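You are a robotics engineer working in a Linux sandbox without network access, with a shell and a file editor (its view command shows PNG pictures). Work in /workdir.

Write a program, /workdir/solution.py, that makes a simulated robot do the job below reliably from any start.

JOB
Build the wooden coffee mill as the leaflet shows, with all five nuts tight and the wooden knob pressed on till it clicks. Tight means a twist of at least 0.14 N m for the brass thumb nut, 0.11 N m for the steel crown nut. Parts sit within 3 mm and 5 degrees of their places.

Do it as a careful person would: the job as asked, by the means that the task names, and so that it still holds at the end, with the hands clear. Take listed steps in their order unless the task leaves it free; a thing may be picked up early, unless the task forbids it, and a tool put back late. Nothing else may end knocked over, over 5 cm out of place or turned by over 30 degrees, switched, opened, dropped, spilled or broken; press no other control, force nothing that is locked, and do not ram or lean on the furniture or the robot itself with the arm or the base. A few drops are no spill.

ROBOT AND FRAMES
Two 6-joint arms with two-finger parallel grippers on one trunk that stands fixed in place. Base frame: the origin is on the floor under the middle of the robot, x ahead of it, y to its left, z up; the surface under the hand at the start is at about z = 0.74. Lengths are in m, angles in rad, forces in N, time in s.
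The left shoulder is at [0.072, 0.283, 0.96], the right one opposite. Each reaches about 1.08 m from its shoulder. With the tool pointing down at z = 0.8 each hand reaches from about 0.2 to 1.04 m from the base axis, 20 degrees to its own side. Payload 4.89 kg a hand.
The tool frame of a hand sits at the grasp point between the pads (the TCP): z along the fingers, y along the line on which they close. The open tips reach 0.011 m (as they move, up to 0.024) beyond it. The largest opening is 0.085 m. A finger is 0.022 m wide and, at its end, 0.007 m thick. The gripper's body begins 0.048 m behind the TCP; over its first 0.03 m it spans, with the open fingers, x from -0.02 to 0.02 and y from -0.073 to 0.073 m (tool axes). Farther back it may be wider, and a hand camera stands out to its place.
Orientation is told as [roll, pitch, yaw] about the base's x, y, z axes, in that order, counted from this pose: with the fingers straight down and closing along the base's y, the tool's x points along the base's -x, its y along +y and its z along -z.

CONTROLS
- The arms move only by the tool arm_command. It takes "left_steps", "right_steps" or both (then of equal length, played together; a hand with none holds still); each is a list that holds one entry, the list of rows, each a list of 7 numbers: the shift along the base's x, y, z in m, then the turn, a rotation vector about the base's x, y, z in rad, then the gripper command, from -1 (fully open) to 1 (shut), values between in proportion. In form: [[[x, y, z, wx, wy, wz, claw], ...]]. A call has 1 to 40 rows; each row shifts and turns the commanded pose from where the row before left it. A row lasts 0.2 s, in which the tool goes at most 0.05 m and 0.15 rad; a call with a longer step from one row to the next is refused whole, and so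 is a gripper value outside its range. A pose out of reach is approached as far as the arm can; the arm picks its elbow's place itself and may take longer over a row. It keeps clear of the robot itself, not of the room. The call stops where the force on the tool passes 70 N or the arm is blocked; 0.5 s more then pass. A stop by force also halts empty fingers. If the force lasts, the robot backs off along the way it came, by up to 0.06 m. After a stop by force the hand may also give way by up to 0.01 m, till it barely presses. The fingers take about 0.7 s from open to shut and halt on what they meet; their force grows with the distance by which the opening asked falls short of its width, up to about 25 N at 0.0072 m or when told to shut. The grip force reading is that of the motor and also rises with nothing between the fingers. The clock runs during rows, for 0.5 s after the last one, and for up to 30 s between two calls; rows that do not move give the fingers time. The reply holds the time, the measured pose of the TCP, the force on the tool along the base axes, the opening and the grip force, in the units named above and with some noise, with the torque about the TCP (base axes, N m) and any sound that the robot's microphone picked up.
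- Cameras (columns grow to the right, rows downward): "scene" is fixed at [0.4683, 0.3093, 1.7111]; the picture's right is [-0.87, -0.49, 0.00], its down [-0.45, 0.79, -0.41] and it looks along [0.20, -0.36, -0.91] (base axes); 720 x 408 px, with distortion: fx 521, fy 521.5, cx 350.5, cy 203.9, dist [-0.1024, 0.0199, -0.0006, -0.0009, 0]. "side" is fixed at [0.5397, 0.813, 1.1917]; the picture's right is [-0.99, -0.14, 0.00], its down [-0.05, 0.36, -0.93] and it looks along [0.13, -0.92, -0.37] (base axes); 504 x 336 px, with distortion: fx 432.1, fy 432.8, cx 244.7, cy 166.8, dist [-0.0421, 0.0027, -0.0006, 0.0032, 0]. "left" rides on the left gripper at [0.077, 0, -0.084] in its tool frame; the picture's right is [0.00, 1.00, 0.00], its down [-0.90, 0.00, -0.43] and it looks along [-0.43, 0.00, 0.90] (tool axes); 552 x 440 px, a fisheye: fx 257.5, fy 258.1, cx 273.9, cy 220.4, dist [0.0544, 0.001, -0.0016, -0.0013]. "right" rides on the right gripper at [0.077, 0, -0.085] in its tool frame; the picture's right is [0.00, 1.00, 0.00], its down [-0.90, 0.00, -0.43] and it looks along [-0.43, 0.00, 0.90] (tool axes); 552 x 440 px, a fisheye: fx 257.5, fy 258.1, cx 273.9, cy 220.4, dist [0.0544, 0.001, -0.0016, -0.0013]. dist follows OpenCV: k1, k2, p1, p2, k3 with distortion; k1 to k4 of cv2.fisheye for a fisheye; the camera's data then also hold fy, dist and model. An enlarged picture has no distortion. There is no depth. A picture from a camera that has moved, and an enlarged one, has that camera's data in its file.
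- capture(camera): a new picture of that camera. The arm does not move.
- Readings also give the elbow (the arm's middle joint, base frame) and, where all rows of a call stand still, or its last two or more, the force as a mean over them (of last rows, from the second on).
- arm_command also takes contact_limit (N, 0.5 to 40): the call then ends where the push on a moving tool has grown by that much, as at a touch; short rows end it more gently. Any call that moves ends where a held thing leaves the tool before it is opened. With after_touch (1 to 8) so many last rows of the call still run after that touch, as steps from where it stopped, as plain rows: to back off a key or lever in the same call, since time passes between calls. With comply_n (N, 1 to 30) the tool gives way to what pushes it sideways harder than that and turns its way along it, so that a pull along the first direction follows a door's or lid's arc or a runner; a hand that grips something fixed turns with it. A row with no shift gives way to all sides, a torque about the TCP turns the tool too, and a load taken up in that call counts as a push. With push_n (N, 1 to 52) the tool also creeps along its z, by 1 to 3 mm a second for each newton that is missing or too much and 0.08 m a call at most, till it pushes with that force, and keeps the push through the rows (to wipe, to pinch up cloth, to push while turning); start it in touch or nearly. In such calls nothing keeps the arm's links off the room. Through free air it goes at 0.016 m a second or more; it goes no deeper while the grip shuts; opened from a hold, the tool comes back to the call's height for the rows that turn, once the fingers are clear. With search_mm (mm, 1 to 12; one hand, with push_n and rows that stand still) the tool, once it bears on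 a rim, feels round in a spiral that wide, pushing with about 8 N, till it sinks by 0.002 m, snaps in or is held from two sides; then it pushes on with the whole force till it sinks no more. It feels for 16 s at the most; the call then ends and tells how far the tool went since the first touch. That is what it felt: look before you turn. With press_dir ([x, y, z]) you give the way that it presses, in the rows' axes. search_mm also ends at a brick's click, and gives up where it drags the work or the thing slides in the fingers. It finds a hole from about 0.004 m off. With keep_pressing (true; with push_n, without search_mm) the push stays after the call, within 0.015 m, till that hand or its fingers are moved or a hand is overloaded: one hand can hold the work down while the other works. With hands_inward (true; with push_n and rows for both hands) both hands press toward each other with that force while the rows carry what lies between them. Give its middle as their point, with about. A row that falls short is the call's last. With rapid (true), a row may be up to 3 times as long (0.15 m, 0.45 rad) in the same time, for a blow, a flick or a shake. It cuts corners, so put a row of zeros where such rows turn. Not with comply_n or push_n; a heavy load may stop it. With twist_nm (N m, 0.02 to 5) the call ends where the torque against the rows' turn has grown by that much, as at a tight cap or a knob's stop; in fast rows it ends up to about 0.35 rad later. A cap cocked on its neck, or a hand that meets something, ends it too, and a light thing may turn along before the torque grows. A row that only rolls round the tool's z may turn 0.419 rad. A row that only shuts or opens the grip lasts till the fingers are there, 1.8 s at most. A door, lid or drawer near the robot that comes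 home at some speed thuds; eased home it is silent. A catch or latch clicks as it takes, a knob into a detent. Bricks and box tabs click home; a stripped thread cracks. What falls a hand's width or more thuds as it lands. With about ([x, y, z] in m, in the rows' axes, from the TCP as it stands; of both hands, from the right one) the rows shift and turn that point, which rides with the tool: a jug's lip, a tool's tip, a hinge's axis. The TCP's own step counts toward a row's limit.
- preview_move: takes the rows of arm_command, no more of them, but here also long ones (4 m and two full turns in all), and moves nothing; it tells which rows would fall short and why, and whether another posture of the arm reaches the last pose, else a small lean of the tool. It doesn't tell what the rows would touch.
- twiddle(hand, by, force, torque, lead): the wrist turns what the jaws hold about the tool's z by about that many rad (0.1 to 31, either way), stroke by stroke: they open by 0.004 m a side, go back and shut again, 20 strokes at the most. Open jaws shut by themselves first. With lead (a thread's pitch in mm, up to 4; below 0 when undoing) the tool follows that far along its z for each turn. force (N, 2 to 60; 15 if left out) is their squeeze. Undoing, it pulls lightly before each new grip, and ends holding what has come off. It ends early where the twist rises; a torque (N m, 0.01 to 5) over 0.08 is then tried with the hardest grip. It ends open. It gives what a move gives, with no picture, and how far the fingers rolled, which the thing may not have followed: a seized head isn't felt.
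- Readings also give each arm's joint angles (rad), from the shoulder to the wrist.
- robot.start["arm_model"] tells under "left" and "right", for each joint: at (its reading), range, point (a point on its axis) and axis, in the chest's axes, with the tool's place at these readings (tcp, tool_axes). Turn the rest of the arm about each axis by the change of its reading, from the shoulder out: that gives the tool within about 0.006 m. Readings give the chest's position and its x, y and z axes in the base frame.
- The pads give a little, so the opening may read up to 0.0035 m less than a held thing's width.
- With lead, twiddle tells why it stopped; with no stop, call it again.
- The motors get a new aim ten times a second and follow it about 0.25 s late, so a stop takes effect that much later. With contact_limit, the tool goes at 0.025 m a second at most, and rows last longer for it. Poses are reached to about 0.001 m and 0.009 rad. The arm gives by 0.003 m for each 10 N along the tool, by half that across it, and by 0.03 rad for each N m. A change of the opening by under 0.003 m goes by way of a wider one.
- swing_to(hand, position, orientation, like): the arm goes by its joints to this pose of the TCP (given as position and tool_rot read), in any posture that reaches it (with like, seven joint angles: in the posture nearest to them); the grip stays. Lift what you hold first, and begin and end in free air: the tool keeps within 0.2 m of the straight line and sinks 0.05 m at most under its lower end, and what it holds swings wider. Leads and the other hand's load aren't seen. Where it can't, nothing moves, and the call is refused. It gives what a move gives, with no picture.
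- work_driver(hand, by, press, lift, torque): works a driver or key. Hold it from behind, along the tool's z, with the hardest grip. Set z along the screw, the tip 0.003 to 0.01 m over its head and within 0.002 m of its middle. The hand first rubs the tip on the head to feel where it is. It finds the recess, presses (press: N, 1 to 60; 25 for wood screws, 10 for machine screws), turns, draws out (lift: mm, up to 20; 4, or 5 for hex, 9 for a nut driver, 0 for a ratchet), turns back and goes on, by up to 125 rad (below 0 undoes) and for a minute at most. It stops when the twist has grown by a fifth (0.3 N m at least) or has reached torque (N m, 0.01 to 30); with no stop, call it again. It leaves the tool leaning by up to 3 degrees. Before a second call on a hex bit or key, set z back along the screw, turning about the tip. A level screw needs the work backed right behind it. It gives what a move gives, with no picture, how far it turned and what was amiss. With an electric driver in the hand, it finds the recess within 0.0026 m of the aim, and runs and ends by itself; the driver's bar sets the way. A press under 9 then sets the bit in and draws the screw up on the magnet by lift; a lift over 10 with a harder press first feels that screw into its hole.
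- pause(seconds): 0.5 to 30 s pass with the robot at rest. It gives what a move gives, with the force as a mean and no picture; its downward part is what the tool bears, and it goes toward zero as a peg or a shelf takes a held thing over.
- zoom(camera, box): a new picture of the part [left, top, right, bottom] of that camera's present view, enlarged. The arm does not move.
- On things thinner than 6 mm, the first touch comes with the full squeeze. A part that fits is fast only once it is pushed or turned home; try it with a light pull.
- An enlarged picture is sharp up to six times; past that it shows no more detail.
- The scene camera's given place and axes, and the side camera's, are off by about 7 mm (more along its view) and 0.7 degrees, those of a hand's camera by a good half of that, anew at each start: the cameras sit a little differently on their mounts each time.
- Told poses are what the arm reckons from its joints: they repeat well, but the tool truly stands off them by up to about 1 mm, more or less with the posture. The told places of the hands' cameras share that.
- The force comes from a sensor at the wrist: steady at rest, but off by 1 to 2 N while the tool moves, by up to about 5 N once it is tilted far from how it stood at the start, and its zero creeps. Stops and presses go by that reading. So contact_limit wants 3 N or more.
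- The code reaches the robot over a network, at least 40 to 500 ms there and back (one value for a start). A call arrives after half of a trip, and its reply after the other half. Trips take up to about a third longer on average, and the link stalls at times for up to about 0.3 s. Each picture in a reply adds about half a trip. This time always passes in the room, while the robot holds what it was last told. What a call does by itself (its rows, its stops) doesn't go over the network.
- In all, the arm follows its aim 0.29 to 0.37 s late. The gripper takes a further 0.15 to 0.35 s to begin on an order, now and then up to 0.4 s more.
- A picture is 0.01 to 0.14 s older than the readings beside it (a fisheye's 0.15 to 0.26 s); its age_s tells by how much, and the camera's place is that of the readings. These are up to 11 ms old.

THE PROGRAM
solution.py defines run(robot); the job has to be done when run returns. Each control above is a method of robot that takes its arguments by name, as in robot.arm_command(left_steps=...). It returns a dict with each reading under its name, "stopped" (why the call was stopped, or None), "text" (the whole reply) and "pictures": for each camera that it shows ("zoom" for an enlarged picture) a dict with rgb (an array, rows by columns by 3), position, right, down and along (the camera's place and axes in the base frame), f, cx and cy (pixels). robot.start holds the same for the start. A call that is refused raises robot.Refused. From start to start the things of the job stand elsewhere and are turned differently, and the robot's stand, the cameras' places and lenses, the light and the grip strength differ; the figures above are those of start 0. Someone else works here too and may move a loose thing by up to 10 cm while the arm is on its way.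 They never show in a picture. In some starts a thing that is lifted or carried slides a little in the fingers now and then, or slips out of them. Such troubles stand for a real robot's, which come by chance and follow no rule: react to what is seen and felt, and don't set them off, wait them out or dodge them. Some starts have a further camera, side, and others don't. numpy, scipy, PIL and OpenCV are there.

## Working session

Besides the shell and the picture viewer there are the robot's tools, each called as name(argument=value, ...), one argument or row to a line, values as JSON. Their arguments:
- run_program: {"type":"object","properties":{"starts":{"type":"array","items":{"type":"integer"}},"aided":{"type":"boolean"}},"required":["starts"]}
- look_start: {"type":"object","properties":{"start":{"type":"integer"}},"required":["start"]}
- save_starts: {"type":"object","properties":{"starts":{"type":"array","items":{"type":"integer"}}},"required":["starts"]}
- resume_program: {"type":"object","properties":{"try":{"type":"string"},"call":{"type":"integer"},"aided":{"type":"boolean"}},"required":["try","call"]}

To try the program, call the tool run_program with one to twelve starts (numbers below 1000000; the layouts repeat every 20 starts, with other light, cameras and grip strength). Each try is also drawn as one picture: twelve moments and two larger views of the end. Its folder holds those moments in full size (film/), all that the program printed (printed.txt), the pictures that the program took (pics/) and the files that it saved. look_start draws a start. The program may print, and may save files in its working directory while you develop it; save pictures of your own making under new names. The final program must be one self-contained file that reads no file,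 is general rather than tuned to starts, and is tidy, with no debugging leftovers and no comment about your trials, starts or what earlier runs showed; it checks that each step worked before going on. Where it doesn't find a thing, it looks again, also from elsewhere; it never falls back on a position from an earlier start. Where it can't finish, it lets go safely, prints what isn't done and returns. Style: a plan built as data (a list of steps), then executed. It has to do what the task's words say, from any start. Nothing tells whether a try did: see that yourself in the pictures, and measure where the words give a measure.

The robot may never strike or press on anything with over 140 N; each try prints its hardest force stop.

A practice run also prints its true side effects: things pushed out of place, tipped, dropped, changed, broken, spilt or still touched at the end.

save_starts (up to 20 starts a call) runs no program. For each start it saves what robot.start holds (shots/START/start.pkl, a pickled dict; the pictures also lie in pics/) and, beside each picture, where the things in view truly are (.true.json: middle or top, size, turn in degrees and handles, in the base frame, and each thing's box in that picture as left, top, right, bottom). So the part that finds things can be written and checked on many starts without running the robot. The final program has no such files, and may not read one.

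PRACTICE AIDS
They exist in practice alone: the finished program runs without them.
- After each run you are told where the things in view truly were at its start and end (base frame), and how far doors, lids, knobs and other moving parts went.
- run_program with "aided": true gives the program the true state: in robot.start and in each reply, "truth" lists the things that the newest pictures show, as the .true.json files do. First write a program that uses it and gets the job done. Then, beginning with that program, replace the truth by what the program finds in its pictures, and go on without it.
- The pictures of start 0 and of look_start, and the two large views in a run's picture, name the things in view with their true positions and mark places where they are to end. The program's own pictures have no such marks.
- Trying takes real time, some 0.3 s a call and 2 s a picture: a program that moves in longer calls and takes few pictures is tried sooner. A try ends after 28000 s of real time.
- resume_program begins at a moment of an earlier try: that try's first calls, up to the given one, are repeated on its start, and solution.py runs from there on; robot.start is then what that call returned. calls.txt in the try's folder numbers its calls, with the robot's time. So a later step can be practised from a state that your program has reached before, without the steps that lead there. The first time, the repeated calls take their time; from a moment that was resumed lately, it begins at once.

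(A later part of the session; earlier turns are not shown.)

View /workdir/my/m.png

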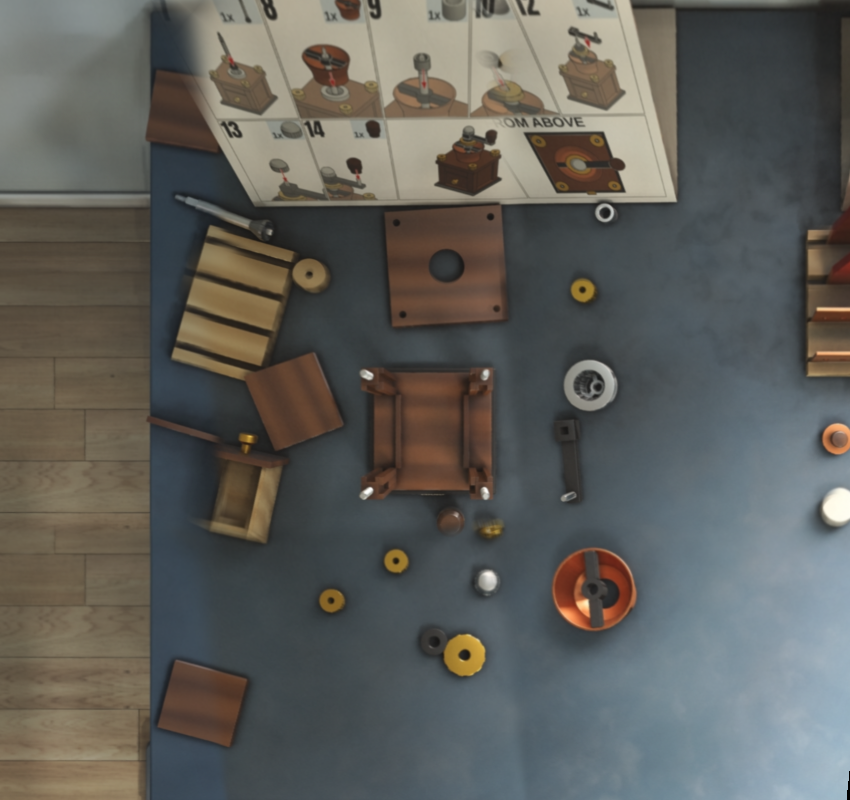

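```bash
cd /workdir; wc -l dev/p*.py dev/dbg.py dev/mock.py; cat dev/p0_head.py dev/p1_vision.py
```

```text
   26 dev/p0_head.py
  241 dev/p1_vision.py
  173 dev/p2_hand.py
  146 dev/p3_parts.py
  114 dev/p4_search.py
  174 dev/p5_bench.py
  488 dev/p6_steps.py
   76 dev/p7_plan.py
   21 dev/pairs.py
  137 dev/dbg.py
   66 dev/mock.py
 1662 total
"""Builds the wooden coffee mill of the leaflet.

The hand cameras survey the table and are calibrated on a thumb nut. Each part is then looked at from close above,
gripped, carried over the mill, whose marks are measured by the same hand, and lowered into its seat by feel.
PLAN, at the end of the file, lists the steps; run works through them and tries a step again when it goes wrong.
"""
import functools
import itertools
import math
import operator
from dataclasses import dataclass

import cv2
import numpy as np
from scipy import fft
from scipy.optimize import least_squares
from scipy.spatial.transform import Rotation

TABLE = 0.74
QUARTER, HALF, FULL = math.pi / 2, math.pi, 2 * math.pi


class Mishap(Exception):
    """Something was not as the step expected it."""


# ---------------------------------------------------------------- geometry

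UP = np.array([0.0, 0.0, 1.0])


def rot_z(angle):
    c, s = math.cos(angle), math.sin(angle)
    return np.array([[c, -s, 0.0], [s, c, 0.0], [0.0, 0.0, 1.0]])


def rot_vec(vector):
    return Rotation.from_rotvec(vector).as_matrix()


def wrap(angle, period=FULL):
    return (angle + period / 2) % period - period / 2


def flat(vector):
    """The length of a vector as seen from above."""
    return math.hypot(vector[0], vector[1])


class Pose:
    """A rigid placement: a point p and a rotation R."""

    def __init__(self, p=(0.0, 0.0, 0.0), R=None):
        self.p = np.array(p, float)
        self.R = np.eye(3) if R is None else np.array(R, float)

    @staticmethod
    def level(p, yaw=0.0):
        return Pose(p, rot_z(yaw))

    @staticmethod
    def leaning(p, yaw, lean):
        """A pose whose z axis leans back, away from its x axis."""
        return Pose(p, rot_z(yaw) @ rot_vec([0.0, -lean, 0.0]))

    def __mul__(self, other):
        return Pose(self.p + self.R @ other.p, self.R @ other.R)

    def __call__(self, points):
        return np.asarray(points, float) @ self.R.T + self.p

    def inverse(self):
        return Pose(-self.R.T @ self.p, self.R.T)

    def shifted(self, x=0.0, y=0.0, z=0.0):
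        """The same pose, moved along the base axes."""
        return Pose(self.p + (x, y, z), self.R)

    def at_height(self, z):
        return Pose((self.p[0], self.p[1], z), self.R)

    def turned(self, angle):
        """The same pose, turned about its own z axis."""
        return Pose(self.p, self.R @ rot_z(angle))

    def nudged(self, twist):
        """The pose moved by twist[:3] and turned about its own point by twist[3:]."""
        return Pose(self.p + twist[:3], rot_vec(twist[3:]) @ self.R)

    def twist_to(self, other):
        return np.r_[other.p - self.p, Rotation.from_matrix(other.R @ self.R.T).as_rotvec()]

    @property
    def yaw(self):
        return math.atan2(self.R[1, 0] - self.R[0, 1], self.R[0, 0] + self.R[1, 1])


# ---------------------------------------------------------------- outlines

class Outline:
    """Edges of a part as sample points with their tangents, in the part's own axes."""

    def __init__(self, points, tangents):
        self.points, self.tangents = np.asarray(points, float), np.asarray(tangents, float)

    def __add__(self, other):
        return Outline(np.vstack([self.points, other.points]), np.vstack([self.tangents, other.tangents]))

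    def __len__(self):
        return len(self.points)

    def placed(self, pose):
        return Outline(pose(self.points), self.tangents @ pose.R.T)

    def only(self, keep):
        return Outline(self.points[keep], self.tangents[keep])


def circle(radius, z, x=0.0, y=0.0, count=None):
    a = np.linspace(0, FULL, count or int(np.clip(radius * 5000, 24, 96)), endpoint=False)
    return Outline(np.c_[x + radius * np.cos(a), y + radius * np.sin(a), np.full(len(a), z)],
                   np.c_[-np.sin(a), np.cos(a), np.zeros(len(a))])


def line(a, b, spacing=0.0015):
    a, b = np.array(a, float), np.array(b, float)
    length = np.linalg.norm(b - a)
    count = max(3, int(length / spacing))
    s = (np.arange(count)[:, None] + 1.0) / (count + 1)
    return Outline(a + s * (b - a), np.tile((b - a) / length, (count, 1)))


def joined(outlines):
    return functools.reduce(operator.add, outlines)


def path(z, *corners, spacing=0.0015):
    return joined(line((*a, z), (*b, z), spacing) for a, b in zip(corners, corners[1:]))


def rectangle(x, y, z, spacing=0.0015):
    return path(z, (-x, -y), (x, -y), (x, y), (-x, y), (-x, -y), spacing=spacing)


def mirrored(outline, x=(1, -1), y=(1, -1)):
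    return joined(Outline(outline.points * (a, b, 1), outline.tangents * (a, b, 1)) for a in x for b in y)


def ring(radius, z, count=12):
    return circle(radius, z, count=count).points


# ---------------------------------------------------------------- pictures

FAINT_EDGE = 0.06


def sample(image, uv):
    """Bilinear samples of an image at pixel places uv (..., 2); zero outside of it."""
    places = np.asarray(uv, np.float32).reshape(-1, 2)
    count = len(places)
    padded = np.zeros((-(-count // 1024) * 1024, 2), np.float32)
    padded[:count] = places
    values = cv2.remap(image, padded.reshape(-1, 1024, 2), None, cv2.INTER_LINEAR)
    return values.reshape(len(padded), -1)[:count].reshape(uv.shape[:-1] + image.shape[2:])


def doubled_angles(gx, gy):
    """Edge direction as a doubled angle, from the slopes of the colours; its length nears one at any distinct edge."""
    xx, yy, xy = (gx * gx).sum(2), (gy * gy).sum(2), (gx * gy).sum(2)
    return np.dstack([xx - yy, 2 * xy]) / (xx + yy + FAINT_EDGE ** 2)[..., None]


def camera_pose(picture):
    axes = np.array([picture["right"], picture["down"], picture["along"]], float).T
    return Pose(picture["position"], Rotation.from_matrix(axes).as_matrix())


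class View:
    """An enlarged (undistorted) picture of a hand's camera, and where that hand stood."""

    def __init__(self, picture, hand_pose, mount):
        self.rgb = np.ascontiguousarray(picture["rgb"], np.uint8)
        self.f, self.centre = float(picture["f"]), np.array([picture["cx"], picture["cy"]], float)
        self.hand_pose, self.camera = hand_pose, hand_pose * mount
        self.logarithm = np.log(self.rgb.astype(np.float32) + 25.0)
        self.warmth = np.log(cv2.GaussianBlur(self.rgb.astype(np.float32), (0, 0), 1.5) + 10.0) @ np.float32([1.0, -0.3, -0.7])
        self.table_warmth = np.percentile(self.warmth[::4, ::4], 15)
        self._gradients = {}

    def project(self, points):
        local = (np.asarray(points, float) - self.camera.p) @ self.camera.R
        return local[..., :2] / np.maximum(local[..., 2:], 1e-3) * self.f + self.centre

    def scale(self, point):
        """Pixels per metre at a point."""
        return self.f / max(0.02, (point - self.camera.p) @ self.camera.R[:, 2])

    def inside(self, uv, margin=3):
        rows, columns = self.rgb.shape[:2]
        return ((uv[..., 0] > margin) & (uv[..., 0] < columns - 1 - margin)
                & (uv[..., 1] > margin) & (uv[..., 1] < rows - 1 - margin))

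    def tint(self):
        """For each pixel, how much warmer its colour is than the table, which is the coldest thing around."""
        return self.warmth - self.table_warmth

    def gradients(self, blur):
        """Slopes of the logarithmic colours along columns and rows, scaled to the height of a step."""
        if blur not in self._gradients:
            image = cv2.GaussianBlur(self.logarithm, (0, 0), blur)
            gain = 2.5 * math.hypot(blur, 1.0) / 8
            self._gradients[blur] = (cv2.Sobel(image, cv2.CV_32F, 1, 0) * gain, cv2.Sobel(image, cv2.CV_32F, 0, 1) * gain)
        return self._gradients[blur]

    def edge_places(self, outline):
        """Pixel places and unit normals of an outline that is given in the base frame."""
        uv = self.project(outline.points)
        along = self.project(outline.points + 1e-4 * outline.tangents) - uv
        along /= np.linalg.norm(along, axis=-1, keepdims=True) + 1e-12
        return uv, np.stack([along[..., 1], -along[..., 0]], -1)

    def nearest_edges(self, outline, reach):
        """For each sample: the pixel of the best edge within reach (m), the normal, and a weight."""
        uv, n = self.edge_places(outline)
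        half = max(2.5, reach * self.scale(outline.points.mean(0)))
        steps = np.linspace(-half, half, 25)
        places = uv[:, None] + steps[None, :, None] * n[:, None]
        gx, gy = (sample(g, places) for g in self.gradients(float(np.clip(round(half / 5), 1.0, 3.0))))
        nx, ny = n[:, None, :1], n[:, None, 1:]
        across = np.linalg.norm(gx * nx + gy * ny, axis=2)
        strength = np.maximum(across - 0.7 * np.linalg.norm(gx * ny - gy * nx, axis=2), 0)
        middle = across[:, 1:-1]
        is_peak = (middle >= across[:, :-2]) & (middle > across[:, 2:])
        merit = np.sqrt(strength[:, 1:-1]) * is_peak * np.exp(-0.8 * (steps[1:-1] / half) ** 2)
        k = merit.argmax(1) + 1
        rows = np.arange(len(k))
        before, peak, after = across[rows, k - 1], across[rows, k], across[rows, k + 1]
        offset = steps[k] + (steps[1] - steps[0]) * np.clip(0.5 * (before - after) / (before - 2 * peak + after - 1e-9), -1, 1)
        weight = strength[rows, k] ** 2 / (strength[rows, k] ** 2 + FAINT_EDGE ** 2)
        return uv + offset[:, None] * n, n, weight * (merit.max(1) > 0) * self.inside(uv, half)


def fit_outline(views, outline, pose, freedom, reaches=(0.0012, 0.0007, 0.0004, 0.0004)):
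    """Draws an outline onto the edges of the views. freedom: the usual error of x, y, z and the three turns."""
    freedom = np.asarray(freedom, float)
    free = np.flatnonzero(freedom)
    moved = np.zeros(6)
    for reach in reaches:
        found = [(view, *view.nearest_edges(outline.placed(pose), reach)) for view in views]

        def misses(trial):
            return np.concatenate([((view.project(trial(outline.points)) - uv) * n).sum(1) / view.scale(pose.p)
                                   for view, uv, n, _ in found])

        weights = np.concatenate([entry[3] for entry in found])
        for _ in range(4):
            miss = misses(pose)
            slopes = np.array([(misses(pose.nudged(np.eye(6)[k] * 1e-5)) - miss) / 1e-5 for k in free]).T
            w = weights / (1 + (miss / (0.35 * reach)) ** 2) / (0.0006 ** 2)
            prior = 1 / freedom[free] ** 2
            step = np.zeros(6)
            step[free] = -np.linalg.solve(slopes.T @ (slopes * w[:, None]) + np.diag(prior),
                                          slopes.T @ (w * miss) + prior * moved[free])
            pose, moved = pose.nudged(step), moved + step
    support = float(np.mean(weights * (np.abs(misses(pose)) < 0.00035)))
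    return pose, support
```

```bash
cd /workdir; cat dev/p2_hand.py dev/p3_parts.py
```

```text
# ---------------------------------------------------------------- the hands

STILL = np.zeros(6)
WIDEST = 0.085
LONGEST_STRETCH = 0.811
WIDEST_ROLL = 2.95
WRIST = (0.0, 0.0, 0.242)
JOINT_SHELL = np.vstack([ring(0.065, -0.02), ring(0.04, -0.06, 8)])


def fisheye_pixels(lens, local):
    """Where points, given in the camera's axes, lie in its plain picture."""
    radius = np.hypot(local[:, 0], local[:, 1]) + 1e-9
    angle = np.arctan2(radius, local[:, 2])
    bent = angle * (1 + sum(k * angle ** (2 * i + 2) for i, k in enumerate(lens["dist"])))
    return local[:, :2] * (bent / radius)[:, None] * (lens["f"], lens["fy"]) + (lens["cx"], lens["cy"])


def finger_length(opening):
    """How far the fingertips stand beyond the grasp point at an opening."""
    return 0.011 + 0.057 * (math.cos(math.asin(opening / 0.114 - 0.103)) - 0.7668)


@functools.lru_cache(maxsize=None)
def hand_shell(opening):
    """Points on the underside of the fingers, the palm and the camera."""
    half, tips = opening / 2, -finger_length(opening)
    profile = [(0.011, half, 0.0), (0.011, half + 0.007, 0.0), (0.011, half + 0.013, 0.025), (0.018, half + 0.02, 0.038),
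               (0.02, min(half + 0.033, 0.073), 0.046), (0.02, 0.06, 0.06), (0.02, 0.073, 0.075), (0.02, 0.0, 0.06)]
    fingers = [(x * wide, side * y, tips + z) for wide, y, z in profile for x in (-1, -0.33, 0.33, 1) for side in (-1, 1)]
    camera = [(x, y, 0.066) for x in np.linspace(-0.1, -0.03, 7) for y in np.linspace(-0.025, 0.025, 5)]
    return np.vstack([fingers, camera, ring(0.032, 0.08, 16), ring(0.044, 0.1, 24), ring(0.07, 0.17, 32)])


class Hand:
    """One arm with its gripper and camera. Its pose has x away from the camera, y along the grip and z up the wrist."""

    def __init__(self, robot, side):
        self.robot, self.side = robot, side
        self.sign = 1 if side == "left" else -1
        self.base = np.add(robot.start["chest position"], robot.start["arm_model"][side]["point"][0])
        self.home = Pose.level((0.45, self.sign * 0.46, 1.08))
        self.claw, self.load = -1.0, None
        self.read(robot.start)
        self.aim = self.pose
        self.lens = robot.start["pictures"][side]
        self.told_mount = self.mount = self.pose.inverse() * camera_pose(self.lens)

    def read(self, reply):
        side = self.side
        self.reply = reply
        self.pose = Pose(reply[side + "_position"], Rotation.from_euler("xyz", reply[side + "_tool_rot"]).as_matrix())
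        self.opening = reply[side + "_opening"]

    def heading(self, pose):
        """The direction of the plane in which the arm bends."""
        wrist = pose(WRIST) - self.base
        return math.atan2(wrist[1], wrist[0]) + self.sign * math.asin(0.1333 / max(flat(wrist), 0.14))

    def joints(self, pose):
        """The middles of the wrist's joints, from the hand to the end of the forearm."""
        across = rot_z(self.heading(pose))[:, 1]
        forward = np.cross(across, pose.R[:, 2])
        return np.cumsum([pose(WRIST), -0.0997 * forward / np.linalg.norm(forward), self.sign * 0.1333 * across], axis=0)

    def stretch(self, pose):
        return np.linalg.norm(self.joints(pose)[2] - self.base)

    def body(self, pose, opening):
        """Points on the underside of the hand and the wrist."""
        return np.vstack([pose(hand_shell(round(opening, 3))), *(self.joints(pose)[:, None] + JOINT_SHELL)])

    def roll(self, pose):
        """How far the wrist is turned out of the middle of its range."""
        return wrap(pose.yaw - self.heading(pose))

    def within_reach(self, pose):
        """The pose, drawn toward the shoulder at the same height as far as the arm needs it."""
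        for _ in range(3):
            excess = self.stretch(pose) - LONGEST_STRETCH
            if excess <= 0:
                break
            outward = (pose.p - self.base) * (1, 1, 0)
            pose = pose.shifted(*(-1.05 * excess * outward / flat(outward)))
        return pose

    def camera_at(self, point, yaw=0.0, lean=0.0):
        """The hand's pose that brings its camera to a point."""
        return Pose.leaning(point, yaw, lean) * Pose(-self.mount.p)

    def between(self, start, end, shares):
        """Poses on the straight way from start to end. Turns about the vertical never pass the wrist's stop."""
        yaws = [self.heading(pose) + self.roll(pose) for pose in (start, end)]
        leans = [Rotation.from_matrix(rot_z(-pose.yaw) @ pose.R).as_rotvec() for pose in (start, end)]
        return [self.within_reach(Pose(start.p + s * (end.p - start.p),
                                       rot_z(yaws[0] + s * (yaws[1] - yaws[0])) @ rot_vec(leans[0] + s * (leans[1] - leans[0]))))
                for s in shares]

    def rows_through(self, poses, step):
        """Rows that ease from pose to pose and come to rest at each."""
        rows, here = [], self.aim
        for pose in poses:
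            way = [here] + self.between(here, pose, np.linspace(0.125, 1.0, 8))
            legs = np.array([a.twist_to(b) for a, b in zip(way, way[1:])])
            length = 8 * max(np.linalg.norm(legs[:, :3], axis=1).max() / step, np.linalg.norm(legs[:, 3:], axis=1).max() / 0.14)
            if length < 0.005:
                continue
            weights = np.r_[0.5, np.ones(math.ceil(length) - 1), 0.5] if length > 0.6 else np.ones(1)
            way = [here] + self.between(here, pose, np.cumsum(weights) / weights.sum())
            rows += [a.twist_to(b) for a, b in zip(way, way[1:])] + [STILL]
            here = way[-1]
        return rows

    def send(self, rows, **options):
        """Plays rows of [shift, turn] with the present claw. Gives the reason why they were stopped, if they were."""
        for first in range(0, len(rows), 40):
            part = [[float(value) for value in row] + [self.claw] for row in rows[first:first + 40]]
            self.read(self.robot.arm_command(**{self.side + "_steps": [part]}, **options))
            for row in part:
                self.aim = self.aim.nudged(np.array(row[:6]))
            stop = self.reply["stopped"] or ("out of reach" if "out of reach" in self.reply["text"] else None)
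            if stop or "push_n" in options:
                self.aim = self.pose
                return stop
        return None

    def move(self, *poses, step=0.045):
        stop = self.send(self.rows_through(poses, step))
        if stop:
            raise Mishap(f"the {self.side} hand was stopped: {stop}")
        error = self.aim.twist_to(self.pose)
        self.aim = self.aim.nudged(error * (np.abs(error) > np.repeat((0.0011, 0.008), 3)))

    def feel(self, shift, limit, step):
        """Goes straight by a shift until it is pushed back with limit (N). Tells whether it was stopped."""
        count = max(1, math.ceil(np.linalg.norm(shift) / step))
        return bool(self.send([np.r_[np.divide(shift, count), 0.0, 0.0, 0.0]] * count + [STILL], contact_limit=limit))

    def settle(self, goal, points, tolerance):
        """Works points that ride with the hand (in its axes) exactly over their places, against the play of the joints."""
        self.move(goal)
        for attempt in range(8):
            misses = (goal(points) - self.pose(points)) * (1, 1, 0)
            if np.linalg.norm(misses, axis=1).max() < tolerance * (1 + 0.12 * attempt):
                break
            aim = self.aim.nudged(0.5 * np.r_[misses.mean(0), 0.0, 0.0, wrap(goal.yaw - self.pose.yaw)])
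            self.move(aim.nudged(np.r_[rot_z(2.4 * attempt) @ (0.003, 0.0, 0.0), 0.0, 0.0, 0.012 * (-1) ** attempt]), aim)

    def spin(self, angle, **options):
        """Rolls the wrist about the tool's own axis. Gives the angle that it went and whether the twist ended it."""
        before, count = self.roll(self.pose), max(1, math.ceil(abs(angle) / 0.41))
        stop = self.send([np.r_[0.0, 0.0, 0.0, self.aim.R[:, 2] * angle / count]] * count + [STILL], **options)
        return self.roll(self.pose) - before, "torque" in (stop or "")

    def set_opening(self, opening):
        claw = float(np.clip(1 - 2 * opening / WIDEST, -1, 1))
        if abs(claw - self.claw) > 1e-6:
            self.claw = claw
            self.send([STILL])

    def holds(self, width):
        return width - 0.004 < self.opening < width + 0.0025

    def look(self, points):
        """An enlarged picture that holds the points."""
        uv = fisheye_pixels(self.lens, (self.pose * self.mount).inverse()(np.asarray(points, float)))
        rows, columns = self.lens["rgb"].shape[:2]
        low = np.clip(np.floor(uv.min(0)), 0, (columns - 25, rows - 25))
        high = np.clip(np.ceil(uv.max(0)), low + 24, (columns - 1, rows - 1))
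        reply = self.robot.zoom(camera=self.side, box=[int(v) for v in (*low, *high)])
        return View(reply["pictures"]["zoom"], self.pose, self.mount)


# ---------------------------------------------------------------- what things look like

class Kind:
    """A kind of part or mark: its level edges, over an origin in its underside, and the turn after which they repeat.

    A part that lies on the table also has points on its upper skin, with their range of tint. fine holds the edges for an
    exact fit where those differ, calm the points of a plain face, and bulk the points that stand out beyond the edges.
    """

    def __init__(self, name, outline, period=0.0, skin=None, tints=None, fine=None, calm=None, bulk=(), least_score=0.55,
                 distance=0.13):
        self.name, self.outline, self.period, self.tints, self.calm = name, outline, period, tints, calm
        self.skin = None if skin is None else np.array(skin, float)
        self.least_score = least_score
        self.fine = outline if fine is None else fine
        self.radius = np.hypot(*outline.points[:, :2].T).max()
        self.height = outline.points[:, 2].max()
        self.distance = max(distance, 2.4 * self.radius)
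        body = np.vstack([outline.points[:, :2], np.reshape(bulk, (-1, 2))])
        self.foot = np.c_[body, np.zeros(len(body))]
        self.part, self.upright = self, Pose()

    def surroundings(self):
        """Points just outside the part, at the height of its skin."""
        ways = ring(1.0, 0.0)
        rim = self.outline.points[(self.outline.points @ ways.T).argmax(0)]
        rim = np.vstack([rim, (rim + np.roll(rim, 1, 0)) / 2])
        return (rim + np.vstack([ways, ways]) * (0.005 + 0.08 * self.radius)) * (1, 1, 0) + (0, 0, self.skin[0, 2])

    def alike(self, pose):
        """The poses in which the part looks and fits the same; a choice of them where it is round."""
        return [pose.turned(angle) for angle in np.arange(0.0, FULL - 1e-6, self.period or FULL / 24)]


class Fallen(Kind):
    """A part that has fallen over toward -x. upright is the pose of its own axes; it rights itself from a tilt of slack."""

    def __init__(self, part, upright, slack, edges, period, skin, tints, calm=None):
        levels = np.c_[edges.points[:, :2], np.round(edges.points[:, 2] / 0.006) * 0.006]
        super().__init__(part.name, Outline(levels, edges.tangents), period, skin, tints, edges, calm, least_score=0.45)
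        self.part, self.upright, self.slack = part, upright, slack

    @staticmethod
    def board(part):
        half = part.height / 2
        face = np.array([(x * (half - 0.006), y * 0.032, 0.006) for x in (-1, 0, 1) for y in np.linspace(-1, 1, 7)])
        upright = Pose.leaning((half, 0.0, 0.003), 0.0, QUARTER).turned(QUARTER)
        return Fallen(part, upright, 0.0, rectangle(half, 0.0382, 0.006), HALF, face, WOOD, face)

    @staticmethod
    def round(part, profile, rests, slack, tints):
        """A turned part with a profile of (height, radius), which lies on two of those rims."""
        (z0, r0), (z1, r1) = (profile[index] for index in rests)
        tilt, length = math.atan2(r1 - r0, z1 - z0), profile[-1][0]
        upright = Pose.leaning((length / 2 * math.cos(tilt), 0.0, r0 * math.cos(tilt) - z0 * math.sin(tilt)), 0.0, QUARTER - tilt)
        flanks = joined(line((0.0, a[1], a[0]), (0.0, b[1], b[0]), 0.001) for a, b in zip(profile, profile[1:]) if b[0] > a[0])
        rims = joined(circle(r, z, count=round(r * 4000)) for z, r in {profile[0], profile[-1], *(profile[index] for index in rests)})
        edges = (mirrored(flanks, x=(1,)) + rims.only(rims.points[:, 0] > 0)).placed(upright)
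        axis = upright(np.outer(np.linspace(0.2, 0.8, 7) * length, UP))
        skin = np.c_[axis[:, :2], np.full(7, axis[:, 2].mean())]
        return Fallen(part, upright, slack, edges, FULL, skin, tints)


GREY, WOOD, COPPER, BRASS = (0.03, 0.45), (0.25, 1.1), (0.3, 2.0), (0.45, 2.0)
STUD_SPAN, CRANK_THROW, CUP = 0.046, 0.065, (0.068, 0.05)

FRAME = Kind("frame",
             mirrored(path(0.014, (0.0565, 0.0), (0.0565, 0.034)) + path(0.014, (0.0, 0.0565), (0.034, 0.0565))
                      + joined(path(0.02, (x, 0.0), (x, 0.033), spacing=0.002) for x in (0.03, 0.034))
                      + path(0.083, (0.035, 0.053), (0.053, 0.053), (0.053, 0.035), spacing=0.001)
                      + circle(0.003, 0.107, STUD_SPAN, STUD_SPAN, 30)),
             HALF, np.vstack([ring(0.02, 0.014), ring(0.05, 0.014)]), WOOD, bulk=ring(0.08, 0.0, 8)[1::2, :2], least_score=0.25,
             calm=mirrored(joined(path(0.014, (x, 0.0), (x, 0.033), spacing=0.003) for x in (0.005, 0.012, 0.02))).points)
DRAWER = Kind("drawer",
              mirrored(path(0.042, (0.0, -0.0345), (0.034, -0.0345), (0.034, -0.029), (0.0, -0.029))
                       + path(0.038, (0.029, -0.029), (0.029, 0.0535), (0.0, 0.0535))
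                       + path(0.038, (0.025, -0.029), (0.025, 0.0495), (0.0, 0.0495)), y=(1,)),
              FULL, [(x, y, 0.038) for x in (-0.026, 0.0, 0.026) for y in (-0.02, 0.0, 0.02, 0.04)], WOOD,
              bulk=[(-0.008, -0.0535), (0.008, -0.0535)])
RACK = Kind("rack",
            mirrored(path(0.016, (0.0, 0.068), (0.048, 0.068), (0.048, 0.058)) + path(0.016, (0.048, 0.05), (0.048, 0.022))
                     + path(0.016, (0.048, 0.014), (0.048, 0.0))) + circle(0.016, 0.022, *CUP, count=120),
            FULL, [(x, y, 0.016) for x in (-0.044, 0.044) for y in (-0.036, 0.0, 0.036)] + [(CUP[0], CUP[1] - 0.013, 0.022)] * 3, WOOD)
PANEL, RAIL = (Kind(name, rectangle(0.0382, 0.003, z, 0.002) + mirrored(path(z, (0.0382, 0.0), (0.0382, 0.003), spacing=0.0003)), HALF,
                    line((-0.036, 0.0, z), (0.036, 0.0, z), 0.008).points, WOOD, least_score=0.52, distance=0.22,
                    calm=mirrored(path(z, (0.03, 0.0), (0.037, 0.0), spacing=0.0005), y=(1,)).points)
               for name, z in (("wall panel", 0.069), ("front rail", 0.025)))
PLATE = Kind("top plate",
             rectangle(0.057, 0.057, 0.01, 0.003) + circle(0.0174, 0.01, count=60)
             + mirrored(circle(0.0035, 0.01, STUD_SPAN, STUD_SPAN, 16)), QUARTER, ring(0.035, 0.01), WOOD)
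NUT = Kind("thumb nut", circle(0.0108, 0.013) + circle(0.0032, 0.013), 0.0, ring(0.007, 0.013), BRASS)
BURR = Kind("ring burr", circle(0.024, 0.024) + circle(0.015, 0.024), 0.0, ring(0.0195, 0.024), GREY, least_score=0.62)
SPINDLE_TIP = circle(0.002, 0.109) + circle(0.003, 0.108) + circle(0.0049, 0.0865, count=36)
SPINDLE = Kind("spindle", SPINDLE_TIP, QUARTER, fine=SPINDLE_TIP + rectangle(0.0033, 0.0033, 0.097, 0.0005),
               calm=ring(0.0015, 0.109), bulk=ring(0.0105, 0.0)[:, :2], least_score=0.2)
HOPPER = Kind("hopper",
              circle(0.038, 0.038) + circle(0.0358, 0.038) + circle(0.0055, 0.04)
              + mirrored(path(0.038, (0.011, 0.005), (0.033, 0.005), spacing=0.001)),
              HALF, ring(0.033, 0.038)[[1, 2, 3, 4, 5, 7, 8, 9, 10, 11]], COPPER)
SPACER = Kind("spacer", circle(0.009, 0.012) + circle(0.0057, 0.012), 0.0, ring(0.0076, 0.012), GREY, least_score=0.62)
WHEEL = Kind("grind wheel", circle(0.0195, 0.008) + circle(0.0056, 0.008), 0.0, ring(0.012, 0.008), BRASS)
LOCK = Kind("lock ring", circle(0.013, 0.008) + circle(0.0056, 0.008), 0.0, ring(0.0095, 0.008), GREY)
CRANK = Kind("crank",
             rectangle(0.01, 0.01, 0.012, 0.001) + rectangle(0.0039, 0.0039, 0.012, 0.001)
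             + path(0.006, (0.012, 0.006), (0.072, 0.006), (0.072, -0.006), (0.012, -0.006))
             + circle(0.0024, 0.026, CRANK_THROW, 0.0, 16),
             FULL, [(x, 0.0, 0.006) for x in np.linspace(0.02, 0.05, 7)] + list(ring(0.007, 0.012, 4)), GREY)
CROWN = Kind("crown nut", circle(0.0122, 0.008, count=36) + circle(0.0092, 0.012), 0.0, ring(0.004, 0.015), GREY)
KNOB = Kind("knob", circle(0.0128, 0.026) + circle(0.009, 0.032, count=20), 0.0, ring(0.006, 0.032), WOOD,
            calm=ring(0.0062, 0.032, 24), least_score=0.45)

LOOSE_KINDS = (RACK, PLATE, DRAWER, HOPPER, BURR, CRANK, WHEEL, NUT, SPACER, LOCK, CROWN, KNOB)
IN_THE_RACK = {RAIL: [(0.0, -0.054, 0.006)], PANEL: [(0.0, y, 0.006) for y in (-0.018, 0.018, 0.054)], SPINDLE: [(*CUP, 0.011)]}

FLAT_PANEL, FLAT_RAIL = Fallen.board(PANEL), Fallen.board(RAIL)
LYING_NUT = Fallen.round(NUT, [(0.0, 0.007), (0.004, 0.007), (0.004, 0.011), (0.013, 0.011)], (2, 3), 0.4, BRASS)
LYING_SPINDLE = Fallen.round(SPINDLE, [(0.0, 0.002), (0.005, 0.003), (0.005, 0.0105), (0.008, 0.0105), (0.023, 0.005), (0.0865, 0.005),
                                       (0.0865, 0.004), (0.0975, 0.004), (0.0975, 0.003), (0.109, 0.003)], (3, 5), 0.0, GREY)
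LYING_SPACER = Fallen.round(SPACER, [(0.0, 0.009), (0.012, 0.009)], (0, 1), 0.55, GREY)
LYING_KNOB = Fallen.round(KNOB, [(0.0, 0.0085), (0.008, 0.0095), (0.018, 0.0128), (0.027, 0.0128), (0.032, 0.009)], (0, 2), 0.12, WOOD)


def two_posts():
    """The grooved tops of the two posts at the frame's -x side, and their studs as seen from between them."""
    groove = path(0.083, (0.047, 0.053), (0.035, 0.053), (0.035, 0.0485), (0.039, 0.0485), (0.039, 0.0418), (0.035, 0.0418),
                  (0.035, 0.035), spacing=0.0007)
    tops = groove + Outline(groove.points[:, [1, 0, 2]], groove.tangents[:, [1, 0, 2]]) + circle(0.002, 0.108, STUD_SPAN, STUD_SPAN)
    flanks = joined(line((x, STUD_SPAN, 0.085), (x, STUD_SPAN, 0.106), 0.001) for x in (STUD_SPAN - 0.003, STUD_SPAN + 0.003))
    return Kind("posts", mirrored(tops, x=(-1,)), FULL, fine=mirrored(tops + flanks, x=(-1,)))


POSTS = two_posts()
OPEN_MILL = Kind("mill", FRAME.outline.only(FRAME.outline.points[:, 2] != 0.02), QUARTER)
COVERED_MILL = Kind("mill", rectangle(0.057, 0.057, 0.094, 0.002), QUARTER, mirrored(path(0.094, (0.052, 0.0), (0.052, 0.03))).points, WOOD)
STUD = Kind("stud", circle(0.002, 0.108) + circle(0.003, 0.107), calm=ring(0.0015, 0.108))
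PLATE_HOLE = Kind("hole in the plate", circle(0.0174, 0.084))
BURR_FLANGE = Kind("burr's flange", circle(0.024, 0.102))
SHAFT = Kind("spindle's tip", SPINDLE.outline.placed(Pose((0.0, 0.0, 0.076))), calm=ring(0.0015, 0.185))
SQUARE = Kind("spindle's square", SPINDLE.fine.placed(Pose((0.0, 0.0, 0.076))), QUARTER, calm=SHAFT.calm)
THREAD = Kind("spindle's thread", circle(0.002, 0.185) + circle(0.003, 0.184), calm=SHAFT.calm)
PIN = Kind("crank's pin", circle(0.0024, 0.186), calm=ring(0.0019, 0.186))
NUT_ON_STUD = Kind("nut on its stud", circle(0.0108, 0.111) + circle(0.0032, 0.111))
CROWN_ON_SPINDLE = Kind("crown nut on the spindle", CROWN.outline.placed(Pose((0.0, 0.0, 0.18))))
KNOB_ON_CRANK = Kind("knob on the crank", KNOB.outline.placed(Pose((0.0, 0.0, 0.166))))
```

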